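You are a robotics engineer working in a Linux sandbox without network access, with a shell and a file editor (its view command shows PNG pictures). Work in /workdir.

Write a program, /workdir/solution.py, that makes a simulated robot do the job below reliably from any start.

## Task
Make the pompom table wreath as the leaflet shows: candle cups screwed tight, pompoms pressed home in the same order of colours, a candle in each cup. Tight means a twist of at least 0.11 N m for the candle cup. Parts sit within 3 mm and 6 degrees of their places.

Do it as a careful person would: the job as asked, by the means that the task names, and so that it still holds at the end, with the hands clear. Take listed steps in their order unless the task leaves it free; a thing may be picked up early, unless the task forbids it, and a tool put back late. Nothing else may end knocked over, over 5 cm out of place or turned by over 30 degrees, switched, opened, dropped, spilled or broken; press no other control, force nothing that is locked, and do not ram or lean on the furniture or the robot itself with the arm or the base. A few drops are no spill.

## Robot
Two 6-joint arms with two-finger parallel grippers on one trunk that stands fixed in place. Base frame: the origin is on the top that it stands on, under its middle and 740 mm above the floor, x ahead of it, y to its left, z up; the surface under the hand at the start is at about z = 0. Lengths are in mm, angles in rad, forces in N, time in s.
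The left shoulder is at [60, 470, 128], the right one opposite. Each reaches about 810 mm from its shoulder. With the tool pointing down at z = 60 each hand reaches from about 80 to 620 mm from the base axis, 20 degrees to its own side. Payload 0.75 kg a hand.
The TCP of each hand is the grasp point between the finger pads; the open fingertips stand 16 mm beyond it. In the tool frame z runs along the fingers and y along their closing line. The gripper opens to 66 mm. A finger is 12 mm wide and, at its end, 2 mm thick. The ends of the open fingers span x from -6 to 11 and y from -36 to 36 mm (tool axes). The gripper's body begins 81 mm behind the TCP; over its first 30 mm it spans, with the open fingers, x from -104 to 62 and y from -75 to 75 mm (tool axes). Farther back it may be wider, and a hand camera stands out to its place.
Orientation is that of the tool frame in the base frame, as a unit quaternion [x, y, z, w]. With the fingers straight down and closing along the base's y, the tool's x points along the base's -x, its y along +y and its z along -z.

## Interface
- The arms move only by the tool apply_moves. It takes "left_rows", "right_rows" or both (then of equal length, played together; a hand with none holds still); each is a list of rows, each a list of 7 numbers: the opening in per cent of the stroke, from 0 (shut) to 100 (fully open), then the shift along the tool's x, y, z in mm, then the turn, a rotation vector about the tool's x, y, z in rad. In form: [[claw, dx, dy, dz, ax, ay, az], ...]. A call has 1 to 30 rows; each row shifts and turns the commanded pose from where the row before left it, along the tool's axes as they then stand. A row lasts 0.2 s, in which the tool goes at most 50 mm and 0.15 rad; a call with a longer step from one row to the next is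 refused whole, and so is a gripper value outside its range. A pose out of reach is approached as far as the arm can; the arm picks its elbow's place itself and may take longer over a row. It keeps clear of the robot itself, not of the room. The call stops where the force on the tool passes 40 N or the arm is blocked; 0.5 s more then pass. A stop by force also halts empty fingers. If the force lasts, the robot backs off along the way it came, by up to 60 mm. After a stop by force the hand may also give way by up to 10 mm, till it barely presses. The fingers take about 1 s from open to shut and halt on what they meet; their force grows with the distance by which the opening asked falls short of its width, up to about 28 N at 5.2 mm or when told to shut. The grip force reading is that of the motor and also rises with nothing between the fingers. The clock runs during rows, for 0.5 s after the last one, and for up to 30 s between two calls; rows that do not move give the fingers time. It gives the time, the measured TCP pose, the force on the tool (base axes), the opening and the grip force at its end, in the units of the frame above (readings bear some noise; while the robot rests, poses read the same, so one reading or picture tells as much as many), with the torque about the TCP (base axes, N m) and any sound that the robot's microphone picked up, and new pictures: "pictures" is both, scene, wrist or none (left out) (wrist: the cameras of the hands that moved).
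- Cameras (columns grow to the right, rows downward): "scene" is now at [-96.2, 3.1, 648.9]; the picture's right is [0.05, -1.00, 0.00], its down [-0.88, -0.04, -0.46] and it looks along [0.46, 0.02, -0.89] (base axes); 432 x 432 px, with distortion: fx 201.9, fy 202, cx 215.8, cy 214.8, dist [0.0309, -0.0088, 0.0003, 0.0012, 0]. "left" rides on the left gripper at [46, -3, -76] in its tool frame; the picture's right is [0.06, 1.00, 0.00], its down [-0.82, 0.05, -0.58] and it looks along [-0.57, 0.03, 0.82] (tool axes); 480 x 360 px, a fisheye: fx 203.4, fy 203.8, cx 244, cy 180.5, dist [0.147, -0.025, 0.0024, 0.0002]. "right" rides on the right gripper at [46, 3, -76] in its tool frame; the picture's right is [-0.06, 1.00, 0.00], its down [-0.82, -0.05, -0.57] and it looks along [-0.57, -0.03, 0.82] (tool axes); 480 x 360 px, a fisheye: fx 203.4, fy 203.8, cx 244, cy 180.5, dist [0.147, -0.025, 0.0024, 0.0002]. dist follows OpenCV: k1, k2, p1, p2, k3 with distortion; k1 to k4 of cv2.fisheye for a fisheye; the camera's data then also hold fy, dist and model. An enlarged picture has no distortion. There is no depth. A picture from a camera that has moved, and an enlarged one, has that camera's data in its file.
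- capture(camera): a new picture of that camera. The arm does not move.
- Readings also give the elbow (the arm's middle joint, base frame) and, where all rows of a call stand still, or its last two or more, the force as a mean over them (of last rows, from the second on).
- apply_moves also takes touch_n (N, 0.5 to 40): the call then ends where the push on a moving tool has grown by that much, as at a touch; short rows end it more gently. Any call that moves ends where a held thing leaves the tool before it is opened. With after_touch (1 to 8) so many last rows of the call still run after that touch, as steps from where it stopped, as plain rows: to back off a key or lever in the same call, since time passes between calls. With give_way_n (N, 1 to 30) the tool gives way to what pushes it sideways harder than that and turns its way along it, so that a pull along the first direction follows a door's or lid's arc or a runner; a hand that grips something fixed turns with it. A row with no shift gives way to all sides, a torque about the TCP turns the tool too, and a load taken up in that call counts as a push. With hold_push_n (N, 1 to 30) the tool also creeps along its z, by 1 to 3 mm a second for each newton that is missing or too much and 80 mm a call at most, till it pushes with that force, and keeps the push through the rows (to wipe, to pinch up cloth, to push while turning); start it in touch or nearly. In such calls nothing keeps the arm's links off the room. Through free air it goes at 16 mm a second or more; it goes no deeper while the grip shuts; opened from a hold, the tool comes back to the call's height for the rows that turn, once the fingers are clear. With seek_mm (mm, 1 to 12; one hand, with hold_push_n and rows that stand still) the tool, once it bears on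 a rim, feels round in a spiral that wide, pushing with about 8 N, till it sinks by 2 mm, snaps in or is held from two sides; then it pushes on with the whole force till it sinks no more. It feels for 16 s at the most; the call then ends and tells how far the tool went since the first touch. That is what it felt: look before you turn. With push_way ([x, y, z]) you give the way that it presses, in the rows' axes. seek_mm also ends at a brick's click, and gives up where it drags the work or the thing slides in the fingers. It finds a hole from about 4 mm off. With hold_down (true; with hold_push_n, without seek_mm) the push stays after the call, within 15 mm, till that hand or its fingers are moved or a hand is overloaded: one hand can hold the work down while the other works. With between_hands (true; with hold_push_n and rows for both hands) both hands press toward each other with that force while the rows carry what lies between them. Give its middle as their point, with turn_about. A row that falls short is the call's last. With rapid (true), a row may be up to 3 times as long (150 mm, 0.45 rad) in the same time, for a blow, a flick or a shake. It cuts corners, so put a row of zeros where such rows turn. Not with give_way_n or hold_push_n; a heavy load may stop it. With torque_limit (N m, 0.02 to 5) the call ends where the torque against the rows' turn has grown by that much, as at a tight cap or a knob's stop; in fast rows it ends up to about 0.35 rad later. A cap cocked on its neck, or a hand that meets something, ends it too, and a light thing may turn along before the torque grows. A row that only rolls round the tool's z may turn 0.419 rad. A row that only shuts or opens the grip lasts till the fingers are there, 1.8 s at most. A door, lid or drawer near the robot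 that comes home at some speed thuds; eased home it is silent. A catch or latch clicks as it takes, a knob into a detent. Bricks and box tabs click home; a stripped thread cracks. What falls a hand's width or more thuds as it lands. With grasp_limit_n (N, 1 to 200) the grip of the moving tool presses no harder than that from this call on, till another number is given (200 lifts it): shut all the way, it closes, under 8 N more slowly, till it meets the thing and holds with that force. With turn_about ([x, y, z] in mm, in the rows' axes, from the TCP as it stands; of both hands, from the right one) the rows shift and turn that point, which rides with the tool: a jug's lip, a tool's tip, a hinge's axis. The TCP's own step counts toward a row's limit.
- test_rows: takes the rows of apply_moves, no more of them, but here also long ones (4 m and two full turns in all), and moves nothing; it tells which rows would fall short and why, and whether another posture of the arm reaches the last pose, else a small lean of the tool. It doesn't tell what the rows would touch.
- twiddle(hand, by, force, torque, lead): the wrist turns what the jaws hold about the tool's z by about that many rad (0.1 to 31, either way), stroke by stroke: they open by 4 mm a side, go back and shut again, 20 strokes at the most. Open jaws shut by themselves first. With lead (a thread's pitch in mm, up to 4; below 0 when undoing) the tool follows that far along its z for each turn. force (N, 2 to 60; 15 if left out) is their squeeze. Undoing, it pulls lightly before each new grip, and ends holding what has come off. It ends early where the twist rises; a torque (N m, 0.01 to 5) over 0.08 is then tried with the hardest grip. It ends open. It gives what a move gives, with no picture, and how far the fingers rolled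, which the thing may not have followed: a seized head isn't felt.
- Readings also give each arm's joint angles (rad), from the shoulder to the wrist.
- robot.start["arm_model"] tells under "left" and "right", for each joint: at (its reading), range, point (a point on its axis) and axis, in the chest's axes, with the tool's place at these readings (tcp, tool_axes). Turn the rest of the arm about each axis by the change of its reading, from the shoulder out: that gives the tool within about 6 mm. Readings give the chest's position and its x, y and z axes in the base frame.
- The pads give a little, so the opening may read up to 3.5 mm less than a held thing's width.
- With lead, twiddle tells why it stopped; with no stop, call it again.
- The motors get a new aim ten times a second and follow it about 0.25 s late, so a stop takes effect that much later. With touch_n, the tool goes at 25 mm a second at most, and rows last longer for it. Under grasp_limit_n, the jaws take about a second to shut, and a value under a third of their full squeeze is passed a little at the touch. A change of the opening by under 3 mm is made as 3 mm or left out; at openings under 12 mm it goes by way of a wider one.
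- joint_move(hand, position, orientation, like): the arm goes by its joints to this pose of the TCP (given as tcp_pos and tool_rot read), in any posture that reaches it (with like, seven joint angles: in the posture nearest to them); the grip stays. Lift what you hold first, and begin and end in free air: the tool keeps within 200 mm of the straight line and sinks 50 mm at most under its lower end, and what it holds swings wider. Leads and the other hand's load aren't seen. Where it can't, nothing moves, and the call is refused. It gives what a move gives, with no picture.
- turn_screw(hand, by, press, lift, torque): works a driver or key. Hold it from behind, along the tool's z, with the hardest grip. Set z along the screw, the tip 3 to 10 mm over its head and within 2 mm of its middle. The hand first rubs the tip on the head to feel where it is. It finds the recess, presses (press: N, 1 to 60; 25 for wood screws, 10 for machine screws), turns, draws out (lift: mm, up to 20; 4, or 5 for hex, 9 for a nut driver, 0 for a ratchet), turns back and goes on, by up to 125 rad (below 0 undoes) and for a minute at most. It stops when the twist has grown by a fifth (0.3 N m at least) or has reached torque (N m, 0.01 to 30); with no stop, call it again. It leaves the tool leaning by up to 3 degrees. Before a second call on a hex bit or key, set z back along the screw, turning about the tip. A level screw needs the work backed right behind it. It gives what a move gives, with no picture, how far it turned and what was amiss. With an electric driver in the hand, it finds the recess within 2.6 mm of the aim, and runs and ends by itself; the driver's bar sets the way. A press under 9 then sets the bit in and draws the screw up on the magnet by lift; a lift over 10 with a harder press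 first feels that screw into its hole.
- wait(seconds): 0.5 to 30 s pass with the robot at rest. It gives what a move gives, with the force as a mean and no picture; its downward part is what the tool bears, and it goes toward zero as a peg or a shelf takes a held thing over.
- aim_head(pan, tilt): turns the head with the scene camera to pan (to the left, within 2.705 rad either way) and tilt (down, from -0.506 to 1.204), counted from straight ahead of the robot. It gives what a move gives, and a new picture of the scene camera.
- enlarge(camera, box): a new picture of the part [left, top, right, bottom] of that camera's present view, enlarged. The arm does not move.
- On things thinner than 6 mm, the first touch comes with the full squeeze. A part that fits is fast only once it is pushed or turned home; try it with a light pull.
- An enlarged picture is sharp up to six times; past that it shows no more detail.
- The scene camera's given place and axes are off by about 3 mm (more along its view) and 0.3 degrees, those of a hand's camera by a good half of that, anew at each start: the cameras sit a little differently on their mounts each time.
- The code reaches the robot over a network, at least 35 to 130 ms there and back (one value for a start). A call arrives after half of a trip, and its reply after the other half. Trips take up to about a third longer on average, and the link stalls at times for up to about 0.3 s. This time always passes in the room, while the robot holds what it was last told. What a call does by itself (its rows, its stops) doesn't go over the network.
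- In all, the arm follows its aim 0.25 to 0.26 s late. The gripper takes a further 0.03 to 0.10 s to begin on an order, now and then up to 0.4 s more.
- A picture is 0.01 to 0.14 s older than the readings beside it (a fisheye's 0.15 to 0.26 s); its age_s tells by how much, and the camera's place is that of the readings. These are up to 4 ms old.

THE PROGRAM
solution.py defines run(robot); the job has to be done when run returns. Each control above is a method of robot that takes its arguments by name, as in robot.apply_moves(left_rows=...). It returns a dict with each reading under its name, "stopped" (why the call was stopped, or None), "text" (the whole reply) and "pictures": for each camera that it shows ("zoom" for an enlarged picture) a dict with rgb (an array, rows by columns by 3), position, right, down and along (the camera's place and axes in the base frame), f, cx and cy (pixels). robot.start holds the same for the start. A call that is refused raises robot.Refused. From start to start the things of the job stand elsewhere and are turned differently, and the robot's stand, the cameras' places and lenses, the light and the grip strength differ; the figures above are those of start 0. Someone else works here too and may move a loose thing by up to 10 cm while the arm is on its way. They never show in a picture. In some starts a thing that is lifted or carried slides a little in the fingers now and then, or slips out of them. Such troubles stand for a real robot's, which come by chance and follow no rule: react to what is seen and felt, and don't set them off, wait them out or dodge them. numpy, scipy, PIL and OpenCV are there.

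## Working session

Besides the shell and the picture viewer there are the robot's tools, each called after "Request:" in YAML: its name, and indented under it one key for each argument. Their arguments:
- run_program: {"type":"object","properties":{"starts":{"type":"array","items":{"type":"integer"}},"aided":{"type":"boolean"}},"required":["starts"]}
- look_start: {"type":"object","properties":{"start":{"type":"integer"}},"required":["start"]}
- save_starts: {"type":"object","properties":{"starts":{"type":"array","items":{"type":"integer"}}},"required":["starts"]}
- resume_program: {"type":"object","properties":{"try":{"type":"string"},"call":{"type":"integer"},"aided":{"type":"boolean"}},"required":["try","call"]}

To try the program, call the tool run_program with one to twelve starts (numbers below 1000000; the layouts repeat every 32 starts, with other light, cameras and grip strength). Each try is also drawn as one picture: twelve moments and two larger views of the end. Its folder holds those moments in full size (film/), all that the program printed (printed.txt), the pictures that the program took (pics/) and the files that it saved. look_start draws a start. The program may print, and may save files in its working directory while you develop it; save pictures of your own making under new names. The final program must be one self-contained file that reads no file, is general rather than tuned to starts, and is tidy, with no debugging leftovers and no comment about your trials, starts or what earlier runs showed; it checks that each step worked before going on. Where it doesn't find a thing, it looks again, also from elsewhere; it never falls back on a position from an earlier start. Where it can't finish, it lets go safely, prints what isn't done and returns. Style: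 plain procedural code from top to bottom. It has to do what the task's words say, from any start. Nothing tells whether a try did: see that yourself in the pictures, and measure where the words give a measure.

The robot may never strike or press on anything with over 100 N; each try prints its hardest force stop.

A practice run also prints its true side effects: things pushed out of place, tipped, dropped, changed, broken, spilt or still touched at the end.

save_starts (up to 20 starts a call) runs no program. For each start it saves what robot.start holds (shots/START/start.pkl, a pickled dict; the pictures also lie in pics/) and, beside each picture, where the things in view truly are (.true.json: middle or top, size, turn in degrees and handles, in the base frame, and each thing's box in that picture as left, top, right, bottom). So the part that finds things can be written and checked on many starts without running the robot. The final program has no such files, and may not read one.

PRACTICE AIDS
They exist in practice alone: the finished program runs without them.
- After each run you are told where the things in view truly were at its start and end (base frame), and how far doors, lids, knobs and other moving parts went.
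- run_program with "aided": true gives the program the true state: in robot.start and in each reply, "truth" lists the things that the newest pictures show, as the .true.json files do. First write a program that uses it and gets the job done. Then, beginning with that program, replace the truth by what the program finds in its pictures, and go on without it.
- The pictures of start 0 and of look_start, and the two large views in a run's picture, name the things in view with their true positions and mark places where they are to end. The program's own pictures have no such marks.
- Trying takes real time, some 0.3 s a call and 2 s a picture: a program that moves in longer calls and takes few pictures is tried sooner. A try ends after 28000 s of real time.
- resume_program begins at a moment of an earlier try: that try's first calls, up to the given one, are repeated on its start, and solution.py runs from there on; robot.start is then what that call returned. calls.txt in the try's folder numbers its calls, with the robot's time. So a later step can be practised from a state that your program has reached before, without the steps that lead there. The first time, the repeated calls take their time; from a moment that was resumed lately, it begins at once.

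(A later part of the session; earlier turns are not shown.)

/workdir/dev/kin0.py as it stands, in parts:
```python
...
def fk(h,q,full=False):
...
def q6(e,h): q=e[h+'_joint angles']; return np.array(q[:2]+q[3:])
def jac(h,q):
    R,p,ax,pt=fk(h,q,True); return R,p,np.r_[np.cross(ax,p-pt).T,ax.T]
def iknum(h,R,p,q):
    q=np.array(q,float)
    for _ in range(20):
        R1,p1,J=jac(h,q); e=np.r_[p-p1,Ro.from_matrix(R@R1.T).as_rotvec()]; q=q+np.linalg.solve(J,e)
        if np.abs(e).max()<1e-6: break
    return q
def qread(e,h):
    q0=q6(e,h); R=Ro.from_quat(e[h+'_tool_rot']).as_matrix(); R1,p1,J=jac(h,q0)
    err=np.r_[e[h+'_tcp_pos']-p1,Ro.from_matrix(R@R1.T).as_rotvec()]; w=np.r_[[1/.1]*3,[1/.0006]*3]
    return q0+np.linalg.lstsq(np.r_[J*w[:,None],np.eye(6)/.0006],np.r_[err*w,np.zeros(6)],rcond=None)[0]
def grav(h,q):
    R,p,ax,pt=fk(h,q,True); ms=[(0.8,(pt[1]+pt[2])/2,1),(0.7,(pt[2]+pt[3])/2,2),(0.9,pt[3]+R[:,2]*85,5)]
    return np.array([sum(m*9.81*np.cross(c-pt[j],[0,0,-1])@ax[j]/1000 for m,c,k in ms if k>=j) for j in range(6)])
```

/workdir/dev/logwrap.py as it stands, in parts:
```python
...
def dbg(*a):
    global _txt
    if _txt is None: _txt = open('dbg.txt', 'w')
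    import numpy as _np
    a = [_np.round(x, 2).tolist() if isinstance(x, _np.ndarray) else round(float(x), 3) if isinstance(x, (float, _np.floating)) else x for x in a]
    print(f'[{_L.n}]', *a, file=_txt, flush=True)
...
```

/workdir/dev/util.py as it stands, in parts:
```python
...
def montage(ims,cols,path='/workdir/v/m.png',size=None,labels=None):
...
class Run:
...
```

View /workdir/v/m.png

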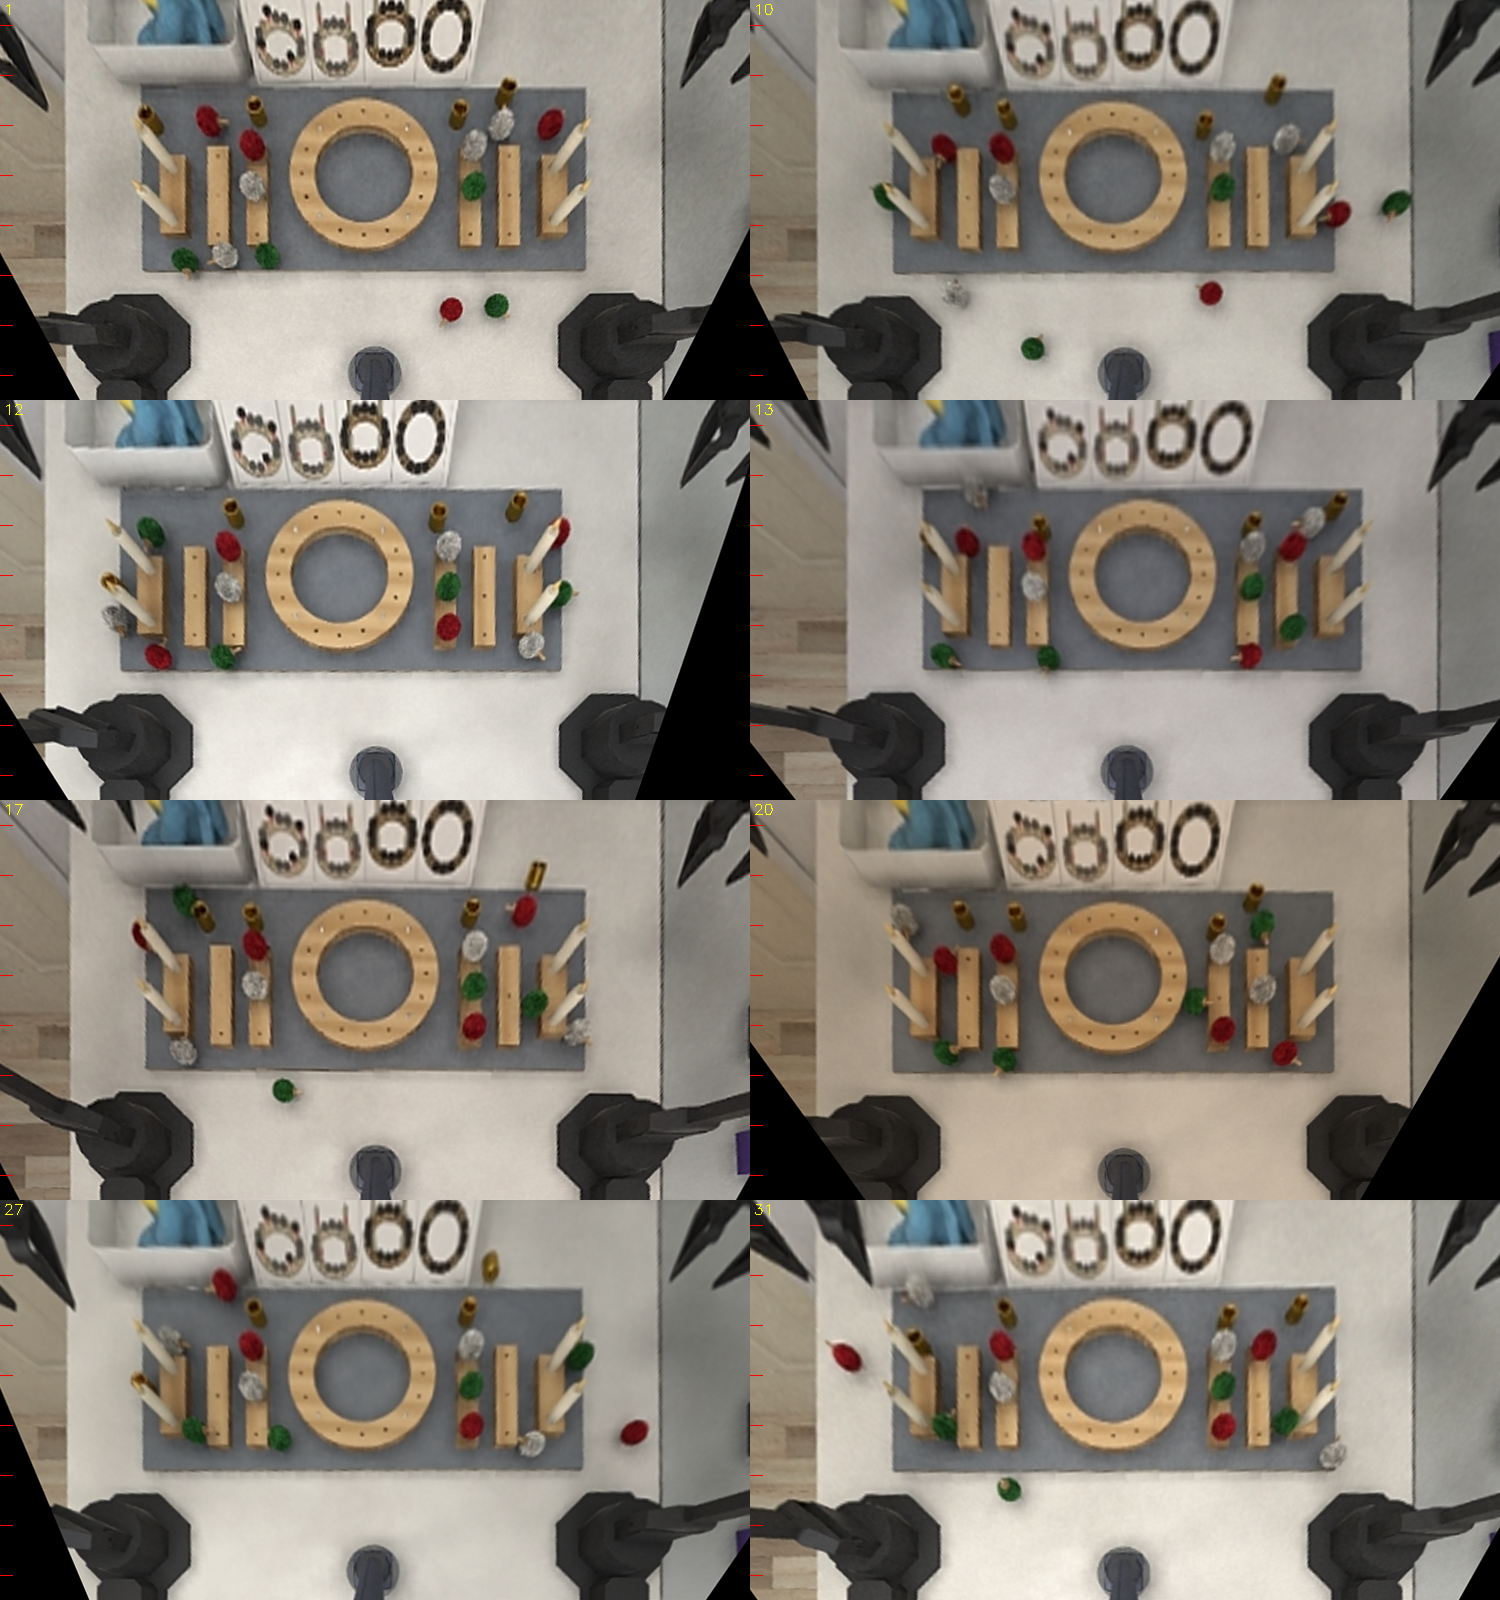

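```bash
cd /workdir; mkdir -p src; cat > src/a_geom.py <<'EOF'
import cv2
import numpy as np
from scipy.spatial.transform import Rotation

UP = np.array([0.0, 0.0, 1.0])
SIDE = {"left": 1.0, "right": -1.0}

# The arm: link lengths and joint ranges (waist, shoulder, elbow, forearm, pitch, roll).
UPPER_ARM = np.array([60.0, 0.0, 300.0])
FOREARM = 300.0
HAND = 200.0
Q_LOW = np.array([-3.05, -1.81, 0.035, -3.05, -1.83, -3.05])
Q_HIGH = np.array([3.05, 1.22, 3.10, 3.05, 2.19, 3.05])
STROKE = 66.0


def unit(v):
    v = np.asarray(v, float)
    return v / np.maximum(np.linalg.norm(v, axis=-1, keepdims=True), 1e-12)


def norm(v):
    return np.linalg.norm(v, axis=-1)


def turn(vector):
    return Rotation.from_rotvec(vector).as_matrix()


def turn_between(a, b):
    """Rotation vector that takes the frame a to the frame b."""
    return Rotation.from_matrix(b @ np.swapaxes(a, -1, -2)).as_rotvec()


def angle_between(a, b):
    return np.arccos(np.clip((unit(a) * unit(b)).sum(-1), -1, 1))


def about_y(a):
    c, s, o = np.cos(a), np.sin(a), np.zeros_like(a)
    return np.stack([c, o, s, o, o + 1, o, -s, o, c], -1).reshape(np.shape(a) + (3, 3))


def about_z(a):
    c, s, o = np.cos(a), np.sin(a), np.zeros_like(a)
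    return np.stack([c, -s, o, s, c, o, o, o, o + 1], -1).reshape(np.shape(a) + (3, 3))


def shoulder_of(hand):
    return np.array([60.0, 470.0 * SIDE[hand], 128.0])


def chain(hand, q):
    """Tool frame, TCP, elbow, wrist and joint axes for joint angles of shape (..., 6)."""
    q, s = np.asarray(q, float), SIDE[hand]
    waist = about_z(-s * q[..., 0])
    upper = waist @ about_y(q[..., 1])
    fore = upper @ about_y(q[..., 2])
    twisted = fore @ about_z(-s * q[..., 3])
    frame = twisted @ about_y(q[..., 4]) @ about_z(-s * q[..., 5])
    elbow = shoulder_of(hand) + upper @ UPPER_ARM
    wrist = elbow + FOREARM * fore[..., 2]
    axes = [-s * waist[..., 2], waist[..., 1], waist[..., 1], -s * fore[..., 2], twisted[..., 1], -s * frame[..., 2]]
    return frame, wrist + HAND * frame[..., 2], elbow, wrist, np.stack(axes, -2)


def jacobian(hand, q, point=None):
    _, tcp, elbow, wrist, axes = chain(hand, q)
    pivots = np.array([shoulder_of(hand)] * 2 + [elbow] + [wrist] * 3)
    return np.r_[np.cross(axes, (tcp if point is None else point) - pivots).T, axes.T]


def solve_joints(hand, frame, tcp):
    """Joint angles with the elbow up and the wrist bent forward; NaN where out of reach."""
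    s, upper = SIDE[hand], norm(UPPER_ARM)
    bend = np.arctan2(UPPER_ARM[0], UPPER_ARM[2])
    w = tcp - HAND * frame[..., 2] - shoulder_of(hand)
    out, heading = np.hypot(w[..., 0], w[..., 1]), np.arctan2(w[..., 1], w[..., 0])
    cosine = (out ** 2 + w[..., 2] ** 2 - upper ** 2 - FOREARM ** 2) / (2 * upper * FOREARM)
    knee = np.arccos(np.where(np.abs(cosine) <= 1, cosine, np.nan))
    lean = np.arctan2(out, w[..., 2]) - np.arctan2(FOREARM * np.sin(knee), upper + FOREARM * np.cos(knee))
    m = np.swapaxes(about_z(heading) @ about_y(lean + knee), -1, -2) @ frame
    return np.stack([-s * heading, lean - bend, knee + bend, -s * np.arctan2(m[..., 1, 2], m[..., 0, 2]),
                     np.arccos(np.clip(m[..., 2, 2], -1, 1)), -s * np.arctan2(m[..., 2, 1], -m[..., 2, 0])], -1)


def weight_torque(hand, q):
    """Torque (N m) that the arm's own weight puts on each joint."""
    frame, _, elbow, wrist, axes = chain(hand, q)
    base = shoulder_of(hand)
    masses = [(0.8, (base + elbow) / 2), (0.7, (elbow + wrist) / 2), (0.9, wrist + 85 * frame[..., 2])]
    torques = []
    for joint, (pivot, first) in enumerate([(base, 0), (base, 0), (elbow, 1), (wrist, 2), (wrist, 2), (wrist, 2)]):
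        lever = sum(mass * (centre - pivot) for mass, centre in masses[first:])
        torques.append(0.00981 * (np.cross(lever, -UP) * axes[..., joint, :]).sum(-1))
    return np.stack(torques, -1)


def tool_frame(heading, tilt=0.0, lean=0.0):
    """Fingers down with the camera looking toward heading, then swung forward by tilt and sideways by lean."""
    heading, tilt, lean = np.broadcast_arrays(*[np.asarray(a, float) for a in (heading, tilt, lean)])
    sideways = about_z(np.array(-np.pi / 2)) @ about_y(lean) @ about_z(np.array(np.pi / 2))
    return about_z(heading) @ sideways @ about_y(np.pi - tilt)


# A view is a picture as the robot gives it, with the camera's true frame and place added.

def given_frame(picture):
    u, _, vt = np.linalg.svd(np.array([picture["right"], picture["down"], picture["along"]], float).T)
    return u @ vt


def project(view, points):
    c = (np.asarray(points, float) - view["eye"]) @ view["frame"]
    model, k = view.get("model"), view.get("dist")
    if model == "fisheye":
        radius = np.hypot(c[..., 0], c[..., 1]) + 1e-12
        angle = np.arctan2(radius, c[..., 2])
        a2 = np.minimum(angle * angle, 3.0)
        scale = angle * (1 + a2 * (k[0] + a2 * (k[1] + a2 * (k[2] + a2 * k[3])))) / radius
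        x, y = c[..., 0] * scale, c[..., 1] * scale
    else:
        depth = np.maximum(c[..., 2], 1e-3)
        x, y = c[..., 0] / depth, c[..., 1] / depth
        if model == "radial":
            r2 = np.minimum(x * x + y * y, 3.0)
            scale = 1 + r2 * (k[0] + r2 * (k[1] + r2 * k[4]))
            x, y = (x * scale + 2 * k[2] * x * y + k[3] * (r2 + 2 * x * x),
                    y * scale + k[2] * (r2 + 2 * y * y) + 2 * k[3] * x * y)
    return np.stack([view["f"] * x + view["cx"], view.get("fy", view["f"]) * y + view["cy"]], -1)


def rays(view, pixels):
    pixels = np.asarray(pixels, float)
    model, k = view.get("model"), view.get("dist")
    x = (pixels[..., 0] - view["cx"]) / view["f"]
    y = (pixels[..., 1] - view["cy"]) / view.get("fy", view["f"])
    if model == "fisheye":
        radius = np.hypot(x, y) + 1e-12
        angle = radius
        for _ in range(10):
            a2 = angle * angle
            angle = radius / (1 + a2 * (k[0] + a2 * (k[1] + a2 * (k[2] + a2 * k[3]))))
        local = np.stack([x / radius * np.sin(angle), y / radius * np.sin(angle), np.cos(angle)], -1)
    else:
        x0, y0 = x, y
        for _ in range(8 if model == "radial" else 0):
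            r2 = x * x + y * y
            scale = 1 + r2 * (k[0] + r2 * (k[1] + r2 * k[4]))
            x, y = ((x0 - 2 * k[2] * x * y - k[3] * (r2 + 2 * x * x)) / scale,
                    (y0 - k[2] * (r2 + 2 * y * y) - 2 * k[3] * x * y) / scale)
        local = unit(np.stack([x, y, np.ones_like(x)], -1))
    return local @ view["frame"].T


def at_height(view, pixels, z):
    ray = rays(view, pixels)
    return view["eye"] + ray * ((z - view["eye"][2]) / np.minimum(ray[..., 2], -1e-6))[..., None]


def sample(image, pixels):
    """Image values at pixel places of any shape; zero outside the image."""
    pixels = np.asarray(pixels, np.float32)
    flat = np.clip(pixels.reshape(-1, 2), -9, 9999)
    padded = np.zeros((-(-len(flat) // 256) * 256, 2), np.float32)
    padded[:len(flat)] = flat
    grid = padded.reshape(-1, 256, 2)
    values = cv2.remap(image, grid[..., 0], grid[..., 1], cv2.INTER_LINEAR)
    return values.reshape((-1,) + image.shape[2:])[:len(flat)].reshape(pixels.shape[:-1] + image.shape[2:])


def in_picture(view, pixels, border=2):
    rows, columns = view["rgb"].shape[:2]
    return ((pixels[..., 0] > border) & (pixels[..., 0] < columns - 1 - border)
            & (pixels[..., 1] > border) & (pixels[..., 1] < rows - 1 - border))


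EOF
cat > /tmp/a.py <<'EOF'
import sys; sys.path.insert(0,'/workdir/dev'); sys.path.insert(0,'/workdir/src')
from util import *; import kin0
from a_geom import *
np.set_printoptions(precision=2,suppress=True,linewidth=200)
q=np.array([.5,.3,1.2,.4,1.1,-.7])
for h in SIDE:
    R,p=chain(h,q)[:2]; print(np.abs(R-kin0.fk(h,q)[0]).max(),p-kin0.fk(h,q)[1],solve_joints(h,R,p),weight_torque(h,q)-kin0.grav(h,q),np.abs(jacobian(h,q)-kin0.jac(h,q)[2]).max())
print(tool_frame(0),tool_frame(0,.5),tool_frame(0,0,.3),sep='\n')
# camera in tool frame as given, across starts
for i in (0,1,2,3,4):
    s=pickle.load(open(f'/workdir/shots/{i}/start.pkl','rb'))
    for h in SIDE:
        P=s['pictures'][h]; R,p=kin0.fk(h,kin0.qread(s,h))
        print(i,h,R.T@(P['position']-p),np.degrees(Rotation.from_matrix(R.T@given_frame(P)).as_rotvec()),P['f'],P['cx'],P['cy'],P['dist'], s['pictures']['scene']['dist'][:2])
EOF
python3 /tmp/a.py
```

```text
0.0 [ 0.06 -0.11 -0.16] [ 0.5  0.3  1.2  0.4  1.1 -0.7] [ 0.  0.  0.  0. -0. -0.] 0.1677796978140691
0.0 [ 0.06  0.11 -0.16] [ 0.5  0.3  1.2  0.4  1.1 -0.7] [ 0.  0.  0.  0. -0. -0.] 0.1677796978140691
[[-1.  0.  0.]
 [ 0.  1.  0.]
 [-0.  0. -1.]]
[[-0.88  0.    0.48]
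 [ 0.    1.    0.  ]
 [-0.48  0.   -0.88]]
[[-1.    0.    0.  ]
 [ 0.    0.96  0.3 ]
 [-0.    0.3  -0.96]]
0 left [ 46.06  -2.59 -76.54] [-28.22 -26.49  83.62] 203.4 244.0 180.5 [ 0.15 -0.03  0.    0.  ] [ 0.03 -0.01]
0 right [ 46.48   1.87 -76.07] [-26.95 -28.6   90.28] 203.4 244.0 180.5 [ 0.15 -0.03  0.    0.  ] [ 0.03 -0.01]
1 left [ 46.42  -2.83 -76.58] [-28.01 -26.61  83.48] 203.4 244.0 180.5 [ 0.15 -0.03  0.    0.  ] [ 0.03 -0.01]
1 right [ 46.99   2.13 -76.  ] [-26.74 -28.67  90.09] 203.4 244.0 180.5 [ 0.15 -0.03  0.    0.  ] [ 0.03 -0.01]
2 left [ 46.92  -2.57 -76.6 ] [-28.14 -26.53  83.7 ] 203.4 244.0 180.5 [ 0.15 -0.03  0.    0.  ] [ 0.03 -0.01]
2 right [ 45.73   3.81 -75.77] [-26.9  -28.58  90.31] 203.4 244.0 180.5 [ 0.15 -0.03  0.    0.  ] [ 0.03 -0.01]
3 left [ 46.27  -2.64 -76.15] [-28.14 -26.37  83.54] 203.4 244.0 180.5 [ 0.15 -0.03  0.    0.  ] [ 0.03 -0.01]
3 right [ 46.8    1.82 -75.81] [-26.95 -28.5   90.15] 203.4 244.0 180.5 [ 0.15 -0.03  0.    0.  ] [ 0.03 -0.01]
4 left [ 46.28  -3.03 -76.61] [-28.09 -26.48  83.62] 203.4 244.0 180.5 [ 0.15 -0.03  0.    0.  ] [ 0.03 -0.01]
4 right [ 47.06   1.95 -76.09] [-26.9  -28.53  90.16] 203.4 244.0 180.5 [ 0.15 -0.03  0.    0.  ] [ 0.03 -0.01]
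```

```bash
cd /workdir; cat > /tmp/a.py <<'EOF'
import sys; sys.path.insert(0,'/workdir/dev'); sys.path.insert(0,'/workdir/src')
from util import *; from kin0 import *
from a_geom import *
from scipy.optimize import least_squares
np.set_printoptions(precision=2,suppress=True,linewidth=200)
D=pickle.load(open('/workdir/dev/ba.pkl','rb'))
for s in D:
  for h in ('left','right'):
    V=[v for v in D[s] if v[1]==h]
    # mount that best explains given camera poses from joint readings
    M=[(fk(h,q6(e,h)),Rr,tr) for n,c,Rr,tr,Rt,tt,e in V]
    mt=np.array([R.T@(tr-p) for (R,p),Rr,tr in M]); mr=Ro.from_matrix([R.T@Rr for (R,p),Rr,tr in M]).mean().as_matrix()
    out=f'{s} {h} mount sd {mt.std(0)} tcp-fk sd {np.array([e[h+"_tcp_pos"]-fk(h,q6(e,h))[1] for *_,e in V]).std(0)}'
    mt=mt.mean(0)
    for src in 'abc':
      Q=[q6(e,h) if src=='a' else qread(e,h) if src=='b' else iknum(h,Rr@mr.T,tr-Rr@mr.T@mt,q6(e,h)) for n,c,Rr,tr,Rt,tt,e in V]
      def res(x,pr=True):
        o=[]
        for q,(n,c,Rr,tr,Rt,tt,e) in zip(Q,V):
            R1,p1=fk(c,q+x[:6]/57.3); Rc=R1@mr@turn(x[9:12]/57.3); tc=p1+R1@(mt+x[6:9])+x[12:15]
            o.append(np.r_[np.degrees(Ro.from_matrix(Rt@Rc.T).as_rotvec())*3,(tt+Rt@[0,-60,180])-(tc+Rc@[0,-60,180])])
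        o=np.array(o)
        return np.r_[o.ravel(),x[6:9]/3,x[9:12]/.4,x[12:15]/[3,3,10]] if pr else o
      r=least_squares(res,np.zeros(15),loss='soft_l1'); o=res(r.x,False)
      out+=f' |{src} {o[:,:3].std()/3:.2f} {o[:,3:].std(0)}'
    print(out)
EOF
python3 /tmp/a.py
```

```text
0 left mount sd [0.45 0.23 0.4 ] tcp-fk sd [0.31 0.25 0.5 ] |a 0.11 [0.51 0.61 0.78] |b 0.11 [0.32 0.46 0.42] |c 0.11 [0.39 0.53 0.44]
0 right mount sd [0.61 0.77 0.37] tcp-fk sd [0.31 0.26 0.43] |a 0.08 [0.31 0.41 0.5 ] |b 0.07 [0.17 0.22 0.24] |c 0.06 [0.18 0.22 0.27]
1 left mount sd [0.27 0.22 0.43] tcp-fk sd [0.22 0.27 0.48] |a 0.08 [0.35 0.46 0.47] |b 0.09 [0.2  0.42 0.21] |c 0.08 [0.21 0.38 0.27]
1 right mount sd [0.54 0.77 0.36] tcp-fk sd [0.27 0.28 0.46] |a 0.09 [0.57 0.39 0.66] |b 0.09 [0.4  0.38 0.47] |c 0.10 [0.41 0.4  0.48]
6 left mount sd [0.4  0.35 0.3 ] tcp-fk sd [0.19 0.25 0.3 ] |a 0.08 [0.26 0.33 0.37] |b 0.08 [0.13 0.17 0.26] |c 0.08 [0.12 0.16 0.27]
6 right mount sd [0.58 0.35 0.33] tcp-fk sd [0.3  0.26 0.34] |a 0.08 [0.31 0.2  0.45] |b 0.08 [0.15 0.18 0.37] |c 0.08 [0.23 0.13 0.41]
```

```bash
cd /workdir; cat > /tmp/a.py <<'EOF'
import sys; sys.path.insert(0,'/workdir/dev'); sys.path.insert(0,'/workdir/src')
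from util import *; from kin0 import *
np.set_printoptions(precision=2,suppress=True,linewidth=200)
def track(R):
    out=[];C={}
    for n,name,kw,e,t in R.log:
        if name=='joint_move' and 'clock' in e: C[kw['hand']]=(Ro.from_quat(kw['orientation']).as_matrix(),np.array(kw['position'],float))
        elif name=='apply_moves':
            for h in C:
                if h+'_rows' in kw:
                    Rm,p=C[h]
                    for w in kw[h+'_rows']: p=p+Rm@w[1:4]; Rm=Rm@Ro.from_rotvec(w[4:]).as_matrix()
                    C[h]=(Rm,p); q=qread(e,h); qc=iknum(h,Rm,p,q); J=jac(h,q)[2].copy(); J[:3]/=1000
                    out.append((qc-q,J.T@np.r_[e[h+'_force'],e[h+'_ft_torque']],grav(h,q)))
    return [np.array(x) for x in zip(*out)]
for name in ('006_start1','005_start0','005_start6'):
    E,T,G=track(Run(name))
    for j in range(6):
        A=np.c_[T[:,j],G[:,j] if j in (1,2,3,4) else np.ones(len(G))]; x=np.linalg.lstsq(A,E[:,j]*1000,rcond=None)[0]
        print(name,j,'mrad/Nm, sag',x,'res',(A@x-E[:,j]*1000).std().round(2),'tau range',np.percentile(T[:,j],[5,95]))
EOF
python3 /tmp/a.py
```

```text
006_start1 0 mrad/Nm, sag [-2.74  0.38] res 3.73 tau range [-0.42  0.38]
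006_start1 1 mrad/Nm, sag [-15.58  -2.71] res 8.7 tau range [-0.89  1.09]
006_start1 2 mrad/Nm, sag [-1.31 -2.6 ] res 4.07 tau range [-1.12  1.09]
006_start1 3 mrad/Nm, sag [ -5.79 -56.41] res 2.28 tau range [-0.19  0.19]
006_start1 4 mrad/Nm, sag [ -3.26 -34.38] res 3.96 tau range [-0.91  0.68]
006_start1 5 mrad/Nm, sag [-47.24   1.96] res 2.54 tau range [-0.05  0.05]
005_start0 0 mrad/Nm, sag [-3.75 -0.29] res 4.0 tau range [-0.37  0.39]
005_start0 1 mrad/Nm, sag [17.35 -3.62] res 8.1 tau range [-0.43  0.96]
005_start0 2 mrad/Nm, sag [-3.92 -2.03] res 3.6 tau range [-1.73  1.83]
005_start0 3 mrad/Nm, sag [ 10.61 -25.56] res 2.38 tau range [-0.17  0.17]
005_start0 4 mrad/Nm, sag [ -0.72 -20.98] res 2.87 tau range [-1.43  1.41]
005_start0 5 mrad/Nm, sag [-95.96   1.31] res 3.73 tau range [-0.08  0.07]
005_start6 0 mrad/Nm, sag [-1.44 -0.31] res 4.41 tau range [-0.4   0.49]
005_start6 1 mrad/Nm, sag [ 9.6  -3.18] res 10.7 tau range [-0.47  0.89]
005_start6 2 mrad/Nm, sag [-4.06 -2.11] res 3.58 tau range [-1.82  1.79]
005_start6 3 mrad/Nm, sag [ -6.29 -16.2 ] res 2.49 tau range [-0.15  0.15]
005_start6 4 mrad/Nm, sag [  0.16 -12.73] res 3.04 tau range [-1.61  1.59]
005_start6 5 mrad/Nm, sag [-89.96   0.8 ] res 4.0 tau range [-0.08  0.06]
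```

```bash
cd /workdir; cat > src/b_move.py <<'EOF'
# ---------------------------------------------------------------------------------------------------------------------
# Moving an arm. Its error model is a vector: joint zeros, hand camera shift and turn, base shift, flex under the
# arm's weight, and the play that the joints have taken up in the present posture.

ZEROS, EYE_SHIFT, EYE_TURN, BASE_SHIFT, FLEX, PLAY = (slice(0, 6), slice(6, 9), slice(9, 12), slice(12, 15),
                                                       slice(15, 18), slice(18, 24))
ERROR_SPREAD = np.array([0.025, 0.025, 0.025, 0.06, 0.04, 0.06] + [1.5] * 3 + [0.003] * 3 + [4.0, 4.0, 1.5]
                        + [0.001, 0.002, 0.008] + [0.0006, 0.0006, 0.0008, 0.0015, 0.0012, 0.0015])
SAG = np.array([0.0, 2.9, 2.3, 12.0, 12.0, 0.0]) / 1000
FRICTION = np.array([4.0, 12.5, 5.0, 2.5, 3.5, 4.5]) / 1000


def make_arm(robot, hand):
    arm = SimpleNamespace(robot=robot, hand=hand, error=np.zeros(24), spread=np.diag(ERROR_SPREAD ** 2),
                          q=None, aim=None, claw=100.0, load=None, gains=None)
    take_reading(arm, robot.start)
    frame, tcp = chain(hand, arm.q)[:2]
    picture = robot.start["pictures"][hand]
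    arm.mount_frame = frame.T @ given_frame(picture)
    arm.mount = frame.T @ (np.array(picture["position"]) - tcp)
    return arm


def take_reading(arm, reply):
    """Joint angles from the joint and pose readings together, which is finer than either."""
    hand = arm.hand
    q = np.delete(np.array(reply[hand + "_joint angles"], float), 2)
    frame, tcp = chain(hand, q)[:2]
    miss = np.r_[reply[hand + "_tcp_pos"] - tcp,
                 turn_between(frame, Rotation.from_quat(reply[hand + "_tool_rot"]).as_matrix())]
    weight = np.array([10.0] * 3 + [1600.0] * 3)
    rows = np.r_[jacobian(hand, q) * weight[:, None], 1600 * np.eye(6)]
    q = q + np.linalg.lstsq(rows, np.r_[miss * weight, np.zeros(6)], rcond=None)[0]
    if arm.q is not None:
        keep = np.ones(24)
        keep[PLAY] = np.exp(-norm(q - arm.q) / 0.3)
        arm.error = arm.error * keep
        arm.spread = arm.spread * np.outer(keep, keep) + np.diag((1 - keep ** 2) * ERROR_SPREAD ** 2)
    arm.q, arm.reply = q, reply
    arm.width = reply[hand + "_gripper_width"]


def joint_error(arm, q, error):
    flex = np.r_[0.0, error[FLEX], error[FLEX][-1], 0.0]
    return error[ZEROS] + error[PLAY] + flex * weight_torque(arm.hand, q)


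def tool_pose(arm, q=None, error=None):
    """Where the tool truly is at these joint readings."""
    q, error = arm.q if q is None else q, arm.error if error is None else error
    frame, tcp = chain(arm.hand, q + joint_error(arm, q, error))[:2]
    return frame, tcp + error[BASE_SHIFT]


def joints_for(arm, frame, tcp):
    """The joint readings at which the tool truly has this pose."""
    q = solve_joints(arm.hand, frame, tcp - arm.error[BASE_SHIFT])
    return q - joint_error(arm, q, arm.error)


def rest_aim(arm, q):
    return q - SAG * weight_torque(arm.hand, q)


def sync_aim(arm):
    """Tell the arm a known aim at its present pose; needed at first and after it has chosen its own."""
    frame, tcp = chain(arm.hand, rest_aim(arm, arm.q))[:2]
    like = np.insert(arm.q, 2, 0.0)
    reply = arm.robot.joint_move(hand=arm.hand, position=tcp.tolist(),
                                 orientation=Rotation.from_matrix(frame).as_quat().tolist(), like=like.tolist())
    arm.aim = frame, tcp
    take_reading(arm, reply)


def play_rows(arm, aims, claws, **options):
    """Send the arm through these joint aims, one row each."""
    frames, tcps = chain(arm.hand, np.asarray(aims))[:2]
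    rows, (frame, tcp) = [], arm.aim
    for next_frame, next_tcp, claw in zip(frames, tcps, np.broadcast_to(claws, len(tcps))):
        shift, swing = next_tcp - tcp, turn_between(frame, next_frame)
        parts = int(max(norm(shift) / 49, norm(swing) / 0.148)) + 1
        for _ in range(parts):
            rows.append([float(claw)] + (frame.T @ shift / parts).tolist() + (frame.T @ swing / parts).tolist())
            frame = turn(swing / parts) @ frame
        frame, tcp = next_frame, next_tcp
    arm.aim, arm.claw = (frame, tcp), rows[-1][0]
    calls = -(-len(rows) // 30)
    size = -(-len(rows) // calls)
    for first in range(0, len(rows), size):
        last_call = first + size >= len(rows)
        extras = options if last_call else {k: v for k, v in options.items() if k != "pictures"}
        reply = arm.robot.apply_moves(**{arm.hand + "_rows": rows[first:first + size]}, **extras)
        take_reading(arm, reply)
        if reply["stopped"]:
            arm.aim = chain(arm.hand, rest_aim(arm, arm.q))[:2]
            break
    return reply


def follow(arm, path, speed=1.0, claw=None, settle=0, **options):
    """Follow a dense joint path, easing in and out and leading each joint by its friction."""
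    path = np.vstack([arm.q, path])
    frames, tcps = chain(arm.hand, path)[:2]
    effort = np.maximum.reduce([norm(np.diff(tcps, axis=0)) / 42, norm(turn_between(frames[:-1], frames[1:])) / 0.135,
                                np.abs(np.diff(path, axis=0)).max(1) / 0.2]) / speed + 1e-9
    done = np.r_[0, np.cumsum(effort)]
    ramp = np.array([0.2, 0.5])
    count = int(np.ceil(done[-1]))
    steps = np.r_[0.5, np.ones(max(count - 1, 0)), ramp[::-1]] if done[-1] > 0.4 else np.array([0.7, 0.3])
    marks = np.cumsum(steps) / steps.sum() * done[-1]
    points = np.stack([np.interp(marks, done, path[:, j]) for j in range(6)], -1)
    aims, lead, previous = [], np.zeros(6), path[0]
    for q in points:
        lead, previous = np.clip(lead + (q - previous) / 0.002, -1, 1), q
        aims.append(rest_aim(arm, q) + FRICTION * lead)
    return play_rows(arm, aims + aims[-1:] * settle, arm.claw if claw is None else claw, **options)


def line_path(arm, frame, tcp, start=None):
    """Joint readings along the straight way to a true pose."""
    frame0, tcp0 = start or tool_pose(arm)
    swing = turn_between(frame0, frame)
    count = int(max(norm(tcp - tcp0) / 8, norm(swing) / 0.05)) + 1
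    part = np.arange(1, count + 1)[:, None] / count
    return joints_for(arm, turn(part * swing) @ frame0, tcp0 + part * (tcp - tcp0))


def go_straight(arm, frame, tcp, speed=1.0, **options):
    return follow(arm, line_path(arm, frame, tcp), speed, **options)


def set_claw(arm, width, **options):
    """Open the fingers to a width in mm, or shut them with 0."""
    arm.claw = float(np.clip(100 * width / STROKE, 0, 100))
    reply = arm.robot.apply_moves(**{arm.hand + "_rows": [[arm.claw, 0, 0, 0, 0, 0, 0]]}, **options)
    take_reading(arm, reply)
    return reply


def fine_tune(arm, frame, tcp, point=(0, 0, 0), within=0.6, tries=4):
    """Small corrections until a point of the tool is within a distance, sideways, of where this pose puts it."""
    goal = tcp + frame @ point
    for attempt in range(tries + 1):
        now_frame, now_tcp = tool_pose(arm)
        here = now_tcp + now_frame @ point
        miss = np.r_[goal - here, turn_between(now_frame, frame)]
        if attempt == tries or (norm(miss[:2]) < within and abs(miss[2]) < 3 and norm(miss[3:]) < 0.025):
            return goal - here
        weight = np.array([1, 1, 0.35, 25, 25, 25])
        rows = np.r_[jacobian(arm.hand, arm.q, here) * weight[:, None], np.diag([150.0, 200, 200, 40, 40, 10])]
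        step = np.linalg.lstsq(rows, np.r_[miss * weight, np.zeros(6)], rcond=None)[0]
        follow(arm, [arm.q + step])


EOF
cat > src/c_calib.py <<'EOF'
# ---------------------------------------------------------------------------------------------------------------------
# The kit's board, in its own axes: the origin under the ring's middle, x away from the robot.

BOARD_TOP, RING_TOP, RACK_TOP, STAND_TOP = 9.0, 31.0, 28.0, 34.0
RING_RADIUS, RING_INNER, RING_OUTER = 118.0, 91.0, 145.0
PLACE_ANGLES = np.radians(22.5 * np.arange(16))
PLACES = np.c_[RING_RADIUS * np.cos(PLACE_ANGLES), RING_RADIUS * np.sin(PLACE_ANGLES), np.full(16, RING_TOP)]
STUDS = [2, 6, 10, 14]
RING_HOLES = np.delete(PLACES, STUDS, axis=0)
RACK_HOLES = np.array([[x, y, RACK_TOP] for y in (205, 280, -205, -280) for x in (-115, -40, 35)])
ALL_HOLES = np.r_[RING_HOLES, RACK_HOLES]


def on_board(world, points):
    return np.asarray(points, float) @ about_z(np.array(world.yaw)).T + world.origin


def to_board(world, points):
    return (np.asarray(points, float) - world.origin) @ about_z(np.array(world.yaw))


def plan_grid(middle, half, step, z):
    """Points of a level patch, as an image whose columns run along x and rows along y."""
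    xs = middle[0] + np.arange(-half[0], half[0] + step / 2, step)
    ys = middle[1] + np.arange(-half[1], half[1] + step / 2, step)
    return np.stack(np.broadcast_arrays(xs[None, :], ys[:, None], np.array(float(z))), -1)


def disc(radius):
    return cv2.getStructuringElement(cv2.MORPH_ELLIPSE, (2 * int(radius) + 1,) * 2)


def find_holes(view, middle, half):
    """Pixel places of the small dark round spots in the wood, looked for in a plan of the picture."""
    step = 0.75
    grid = plan_grid(middle, half, step, RING_TOP)
    plan = cv2.GaussianBlur(sample(view["rgb"], project(view, grid)).astype(np.float32), (0, 0), 1.0)
    red = plan[..., 0]
    around = cv2.morphologyEx(red, cv2.MORPH_CLOSE, np.ones((19, 19), np.uint8))
    wood = (red > 1.3 * plan[..., 2]) & (plan[..., 1] > 0.62 * red) & (red > 60)
    _, labels, stats, _ = cv2.connectedComponentsWithStats((red < 0.78 * around).astype(np.uint8))
    found = []
    for label, (x, y, w, h, area) in enumerate(stats):
        if not (14 < area < 150 and max(w, h) < 17 and 6 <= x < red.shape[1] - w - 6 and 6 <= y < red.shape[0] - h - 6):
            continue
        box = slice(y - 6, y + h + 6), slice(x - 6, x + w + 6)
        core = cv2.dilate((labels[box] == label).astype(np.uint8), disc(2))
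        rim = cv2.dilate(core, disc(3)) > core
        level = np.median(red[box][rim])
        weight = np.clip(1 - red[box] / level - 0.08, 0, 0.25) * core
        if wood[box][rim].mean() > 0.97 and red[box][rim].min() > 0.75 * level and weight.sum() > 3:
            found.append(np.tensordot(weight, grid[box], 2) / weight.sum())
    found = np.reshape(found, (-1, 3))
    found = found[unit(view["eye"] - found)[:, 2] > 0.38]
    return project(view, found)


def hand_view(arm, picture, error=None):
    error = arm.error if error is None else error
    frame, tcp = tool_pose(arm, error=error)
    return dict(picture, frame=frame @ arm.mount_frame @ turn(error[EYE_TURN]),
                eye=tcp + frame @ (arm.mount + error[EYE_SHIFT]))


def rough_pairs(seen, model):
    """Pair seen hole places with the model's, allowing for a shift, turn and stretch of the whole plan."""
    seen, model = seen[:, 0] + 1j * seen[:, 1], model[:, 0] + 1j * model[:, 1]
    best = (0, None)
    near = np.argwhere(np.abs(seen[:, None] - model) < 50)
    for i, j in near:
        for k, m in near:
            if k <= i or abs(seen[k] - seen[i]) < 80:
                continue
            stretch = (model[m] - model[j]) / (seen[k] - seen[i])
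            if abs(stretch - 1) < 0.2:
                gaps = np.abs((model[j] + stretch * (seen - seen[i]))[:, None] - model)
                score = np.clip(1 - (gaps.min(1) / 9) ** 2, 0, 1).sum() - 3 * abs(stretch - 1)
                if score > best[0]:
                    best = (score, gaps)
    if best[0] < 4.5:
        return np.zeros((0, 2), int)
    return np.c_[np.arange(len(seen)), best[1].argmin(1)][best[1].min(1) < 9]


def fit_errors(make_view, error, spread, points, pixels, noise):
    """Iterated Kalman step: the error vector that makes these points appear at these pixels."""
    estimate, weight = error, np.ones(len(points))
    steps = np.sqrt(np.diag(spread)) * 0.01 + 1e-7
    for _ in range(4):
        here = project(make_view(estimate), points)
        slope = np.stack([(project(make_view(estimate + d), points) - here).ravel() / d.sum() for d in np.diag(steps)], -1)
        gain = spread @ slope.T @ np.linalg.inv(slope @ spread @ slope.T + np.diag(np.repeat(noise ** 2 / weight, 2)))
        estimate = error + gain @ ((pixels - here).ravel() + slope @ (estimate - error))
        misses = norm(project(make_view(estimate), points) - pixels)
        weight = 1 / (1 + (misses / (3 * noise)) ** 2) ** 2
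    return estimate, (np.eye(len(error)) - gain @ slope) @ spread, misses


def learn_from(world, arm, picture):
    """Refine the arm's error model on the board's holes in a picture from its hand; gives the true view."""
    view = hand_view(arm, picture)
    model = on_board(world, ALL_HOLES)
    rough = np.trace(arm.spread[ZEROS, ZEROS]) > 0.1 * (ERROR_SPREAD[ZEROS] ** 2).sum()
    pixels = find_holes(view, world.origin, (200, 350))
    seen = at_height(view, pixels, RING_TOP - 1.5)
    if rough:
        pairs = rough_pairs(seen, model)
    else:
        gaps = norm(seen[:, None, :2] - model[:, :2])
        pairs = np.c_[np.arange(len(seen)), gaps.argmin(1)][gaps.min(1) < 7]
    view["holes"] = {}
    if len(pairs):
        error, spread, misses = fit_errors(lambda e: hand_view(arm, picture, e), arm.error, arm.spread,
                                           model[pairs[:, 1]], pixels[pairs[:, 0]], 0.3)
        if np.median(misses) < 0.8:
            arm.error, arm.spread = error, spread
            view = hand_view(arm, picture)
            view["holes"] = {int(j): pixels[i] for (i, j), miss in zip(pairs, misses) if miss < 2}
        dbg("learn", arm.hand, len(pixels), len(pairs), np.median(misses), misses.max(), "pre", norm(seen[pairs[:, 0], :2] - model[pairs[:, 1], :2]).mean())
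    return view


def look(world, arm):
    return learn_from(world, arm, arm.robot.capture(camera=arm.hand)["pictures"][arm.hand])


def scene_view(world, picture, error=None):
    error = world.scene_error if error is None else error
    return dict(picture, frame=turn(error[:3]) @ given_frame(picture), eye=np.array(picture["position"]) + error[3:])


def zoom_scene(world, points, margin):
    """An enlarged scene picture that holds these points."""
    pixels = project(world.scene, points)
    middle = (pixels.min(0) + pixels.max(0)) / 2
    half = max((pixels.max(0) - pixels.min(0)).max() / 2 + margin, 36)
    middle = np.clip(middle, half, np.array(world.scene["rgb"].shape[1::-1]) - half)
    box = np.round(np.r_[middle - half, middle + half]).astype(int).tolist()
    return scene_view(world, world.robot.enlarge(camera="scene", box=box)["pictures"]["zoom"])


def find_board(world):
    """Find the ring in the scene picture, take the board's axes from its holes and true up the scene camera."""
    world.scene_error = np.zeros(6)
    picture = world.robot.capture(camera="scene")["pictures"]["scene"]
    world.scene = scene_view(world, picture)
    step = 4.0
    grid = plan_grid((400, 0), (400, 600), step, RING_TOP)
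    plan = sample(picture["rgb"], project(world.scene, grid)).astype(np.float32) + 8
    radius = step * np.hypot(*np.mgrid[-42:43, -42:43])
    band = ((radius > RING_INNER) & (radius < RING_OUTER)).astype(np.float32)
    beside = ((radius > RING_INNER - 35) & (radius < RING_OUTER + 18)) * (1 - band)
    score = cv2.filter2D(np.log(plan[..., 0] / plan[..., 2]), -1, band / band.sum() - beside / beside.sum())
    world.origin, world.yaw = grid[np.unravel_index(score.argmax(), score.shape)] * [1, 1, 0], 0.0
    close = zoom_scene(world, on_board(world, PLACES), 10)
    seen = at_height(close, find_holes(close, world.origin, (150, 150)), RING_TOP)[:, :2]
    seen = seen[np.abs(norm(seen - world.origin[:2]) - RING_RADIUS) < 12]
    if len(seen) < 7:
        return False
    world.origin[:2] = np.linalg.lstsq(np.c_[2 * seen, np.ones(len(seen))], (seen ** 2).sum(1), rcond=None)[0][:2]
    angles = np.arctan2(*(seen - world.origin[:2]).T[::-1])
    rough = np.angle(np.exp(4j * angles).sum()) / 4
    world.yaw = rough + np.angle(np.exp(16j * (angles - rough)).sum()) / 16
    model = on_board(world, ALL_HOLES)
    views = [close] + [zoom_scene(world, on_board(world, RACK_HOLES[part]), 10) for part in (slice(6), slice(6, 12))]
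    points, directions = [], []
    for view in views:
        pixels = find_holes(view, world.origin, (150, 320))
        gaps = norm(at_height(view, pixels, RING_TOP - 1.5)[:, None, :2] - model[:, :2])
        points += list(model[gaps.argmin(1)][gaps.min(1) < 9])
        directions += list(rays(view, pixels)[gaps.min(1) < 9])
    pixels = project(close, close["eye"] + np.array(directions))
    spread = np.diag(np.array([0.006] * 3 + [5.0] * 3) ** 2)
    world.scene_error, _, misses = fit_errors(lambda e: scene_view(world, close, e), np.zeros(6), spread,
                                              np.array(points), pixels, 0.4)
    world.scene = scene_view(world, picture)
    dbg("board", world.origin, world.yaw, len(points), np.median(misses), misses.max(), world.scene_error * [57, 57, 57, 1, 1, 1])
    return np.median(misses) < 1.2


EOF
sed -i '1i from types import SimpleNamespace\n' src/a_geom.py
cat > dev/common.py <<'EOF'
def jgo(arm, frame, tcp, speed=1.0, **o):
    q = joints_for(arm, frame, np.array(tcp, float))
    return follow(arm, arm.q + np.linspace(0, 1, 21)[1:, None] * (q - arm.q), speed, **o)
def park(arm):
    s = SIDE[arm.hand]; jgo(arm, tool_frame(0), [330, s * 520, 250])
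def setup(robot, hands=("left", "right")):
    world = SimpleNamespace(robot=robot)
    arms = {h: make_arm(robot, h) for h in SIDE}
    for a in arms.values():
        sync_aim(a); park(a)
    dbg(find_board(world))
    for h in hands:
        a, s = arms[h], SIDE[h]
        for (x, y, z, heading, tilt, lean) in [(-30, 110, 210, -0.6, 0, 0), (0, 90, 160, -2.2, -0.1, 0.0), (-40, 90, 150, -1.0, 0.45, 0.0), (-10, 110, 150, 0.7, 0.1, -0.3),(-20, 220, 200, 0.0, -0.15, 0.0)]:
            r = jgo(a, tool_frame(s * heading, tilt, s * lean), on_board(world, [x, s * y, z]), settle=1, pictures="wrist")
            learn_from(world, a, r["pictures"][h])
        dbg(h, np.degrees(a.error[:6]), a.error[6:9], a.error[12:15], 'sd', np.sqrt(np.diag(a.spread))[6:15])
        park(a)
    return world, arms
EOF
cat > dev/e4.py <<'EOF'
def run(robot):
    world, arms = setup(robot)
    a = arms['left']; out=[]
    eye = world.scene['eye']
    for heading, tilt, pos in [(-1.3, 1.15, (230, 30, 330)), (-1.3,0.0,(260,60,250))]:
      for roll in np.radians([0, 45, 90, 135, 170, -45, -90, -135] if tilt else [0, 90, -90]):
        f = tool_frame(heading, tilt) @ about_z(np.array(roll))
        q=joints_for(a,f,np.array(pos,float))
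        if tilt: 
            q = np.array([1.2, -0.25, 1.5, 0.0, 0.55, roll])
        follow(a, a.q + np.linspace(0, 1, 21)[1:, None] * (q - a.q), settle=1)
        fr, tcp = tool_pose(a)
        v = zoom_scene(world, tcp + np.array([[x,y,z] for x in (-70,70) for y in (-70,70) for z in (10,-200)]) @ fr.T, 0)
        out.append((fr, tcp, v))
    park(a)
    import pickle; pickle.dump(out, open('carve.pkl', 'wb'))
EOF
cat > mk.sh <<'EOF'
#!/bin/bash
# usage: mk.sh extra files...
cat src/*.py "$@" dev/logwrap.py > solution.py
EOF
chmod +x mk.sh; ./mk.sh dev/common.py dev/e4.py; python3 -c "
import sys; sys.path.insert(0,'src')
from a_geom import *
print(chain('left',np.array([1.2, -0.25, 1.5, 0.0, 0.55, 0]))[:2])"
```

```text
(array([[-0.08232844,  0.93203909,  0.35288124],
       [ 0.21176123,  0.36235775, -0.90766406],
       [-0.97384763,  0.        , -0.22720209]]), array([227.90878168,  38.11315482, 482.67425385]))
```

Request:
run_program:
  starts: [1]

```text
start 1: the program ran to its end; ended at 94 s after 44 calls; force stops 0; side effects: none; picture: runs/007_start1/film.png
truly, at the start (base frame, mm): battery candle middle [294.0, 385.0, 72.0], turned -90.0 degrees; battery candle middle [394.0, 385.0, 72.0], turned -90.0 degrees; battery candle middle [294.0, -345.0, 72.0], turned -90.0 degrees; battery candle middle [394.0, -345.0, 72.0], turned -90.0 degrees; candle cup middle [488.0, 429.0, 25.0], turned 118.0 degrees; candle cup middle [504.0, 225.0, 25.0], turned -90.0 degrees; candle cup middle [499.0, -163.0, 25.0], turned 173.0 degrees; candle cup middle [541.0, -254.0, 25.0], turned 81.0 degrees; wreath pompom middle [208.0, 360.0, 31.0], turned -79.0 degrees; wreath pompom middle [129.0, -243.0, 18.0], turned -57.0 degrees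; wreath pompom middle [233.0, 210.0, 30.0], turned -60.0 degrees; wreath pompom middle [344.0, -185.0, 42.0], turned -90.0 degrees; wreath pompom middle [419.0, 225.0, 42.0], turned -90.0 degrees; wreath pompom middle [481.0, -343.0, 31.0], turned -138.0 degrees; wreath pompom middle [482.0, 307.0, 31.0], turned 178.0 degrees; wreath pompom middle [120.0, -145.0, 18.0], turned 63.0 degrees
truly, at the end (base frame, mm): battery candle middle [294.0, 385.0, 72.0], turned -90.0 degrees; battery candle middle [394.0, 385.0, 72.0], turned -90.0 degrees; battery candle middle [294.0, -345.0, 72.0], turned -90.0 degrees; battery candle middle [394.0, -345.0, 72.0], turned -90.0 degrees; candle cup middle [488.0, 429.0, 25.0], turned 118.0 degrees; candle cup middle [504.0, 225.0, 25.0], turned -90.0 degrees; candle cup middle [499.0, -163.0, 25.0], turned 173.0 degrees; candle cup middle [541.0, -254.0, 25.0], turned 81.0 degrees; wreath pompom middle [208.0, 360.0, 31.0], turned -79.0 degrees; wreath pompom middle [129.0, -243.0, 18.0], turned -57.0 degrees; wreath pompom middle [233.0, 210.0, 30.0], turned -60.0 degrees; wreath pompom middle [344.0, -185.0, 42.0], turned -90.0 degrees; wreath pompom middle [419.0, 225.0, 42.0], turned -90.0 degrees; wreath pompom middle [481.0, -343.0, 31.0], turned -138.0 degrees; wreath pompom middle [482.0, 307.0, 31.0], turned 178.0 degrees; wreath pompom middle [120.0, -145.0, 18.0], turned 63.0 degrees
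```

```bash
cd /workdir; d=$(ls -d runs/*/ | tail -1); cat $d/dbg.txt | cut -c1-250
```

```text
[8] board [386.19, 21.51, 0.0] 0.001 20 0.281 0.554 [-0.08, 0.19, -0.03, 6.49, 1.31, -3.82]
[8] True
[9] learn left 11 11 0.122 0.305 pre 8.472
[10] learn left 13 12 0.131 0.256 pre 3.848
[11] learn left 11 10 0.188 0.844 pre 1.299
[12] learn left 8 8 0.103 0.235 pre 1.597
[13] learn left 12 11 0.074 0.16 pre 2.865
[13] left [-0.45, 0.07, 0.01, 1.33, -0.28, -4.03] [-1.63, 1.5, 1.24] [1.32, 3.08, -0.17] sd [0.39, 0.32, 0.97, 0.0, 0.0, 0.0, 1.9, 1.23, 1.32]
[15] learn right 12 9 0.168 0.296 pre 26.94
[16] learn right 12 12 0.098 0.264 pre 1.939
[17] learn right 10 8 0.116 0.276 pre 5.03
[18] learn right 8 8 0.17 0.318 pre 1.149
[19] learn right 12 12 0.153 0.242 pre 1.992
[19] right [1.09, 0.4, -0.03, -3.89, 2.71, 1.24] [-0.44, -0.15, -2.09] [10.41, 4.88, 0.97] sd [0.39, 0.34, 1.01, 0.0, 0.0, 0.0, 1.94, 1.23, 1.33]
[44] real time 131.051
```

```bash
cd /workdir; cat > /tmp/a.py <<'EOF'
import sys; sys.path.insert(0,'/workdir/dev'); sys.path.insert(0,'/workdir/src')
from util import *
from a_geom import *
D=pickle.load(open('runs/007_start1/carve.pkl','rb')); ims=[]
for fr,tcp,v in D[:11]:
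    im=np.clip(255*(v['rgb']/255.)**0.6,0,255).astype(np.uint8).copy()
    for k,c in enumerate([(255,0,0),(0,255,0),(0,0,255)]):
        a,b=project(v,[tcp,tcp+20*fr[:,k]]).astype(int); cv2.line(im,tuple(a),tuple(b),c,1)
    ims.append(im)
montage(ims,4,size=(380,380))
EOF
python3 /tmp/a.py
```

```text
(no output)
```

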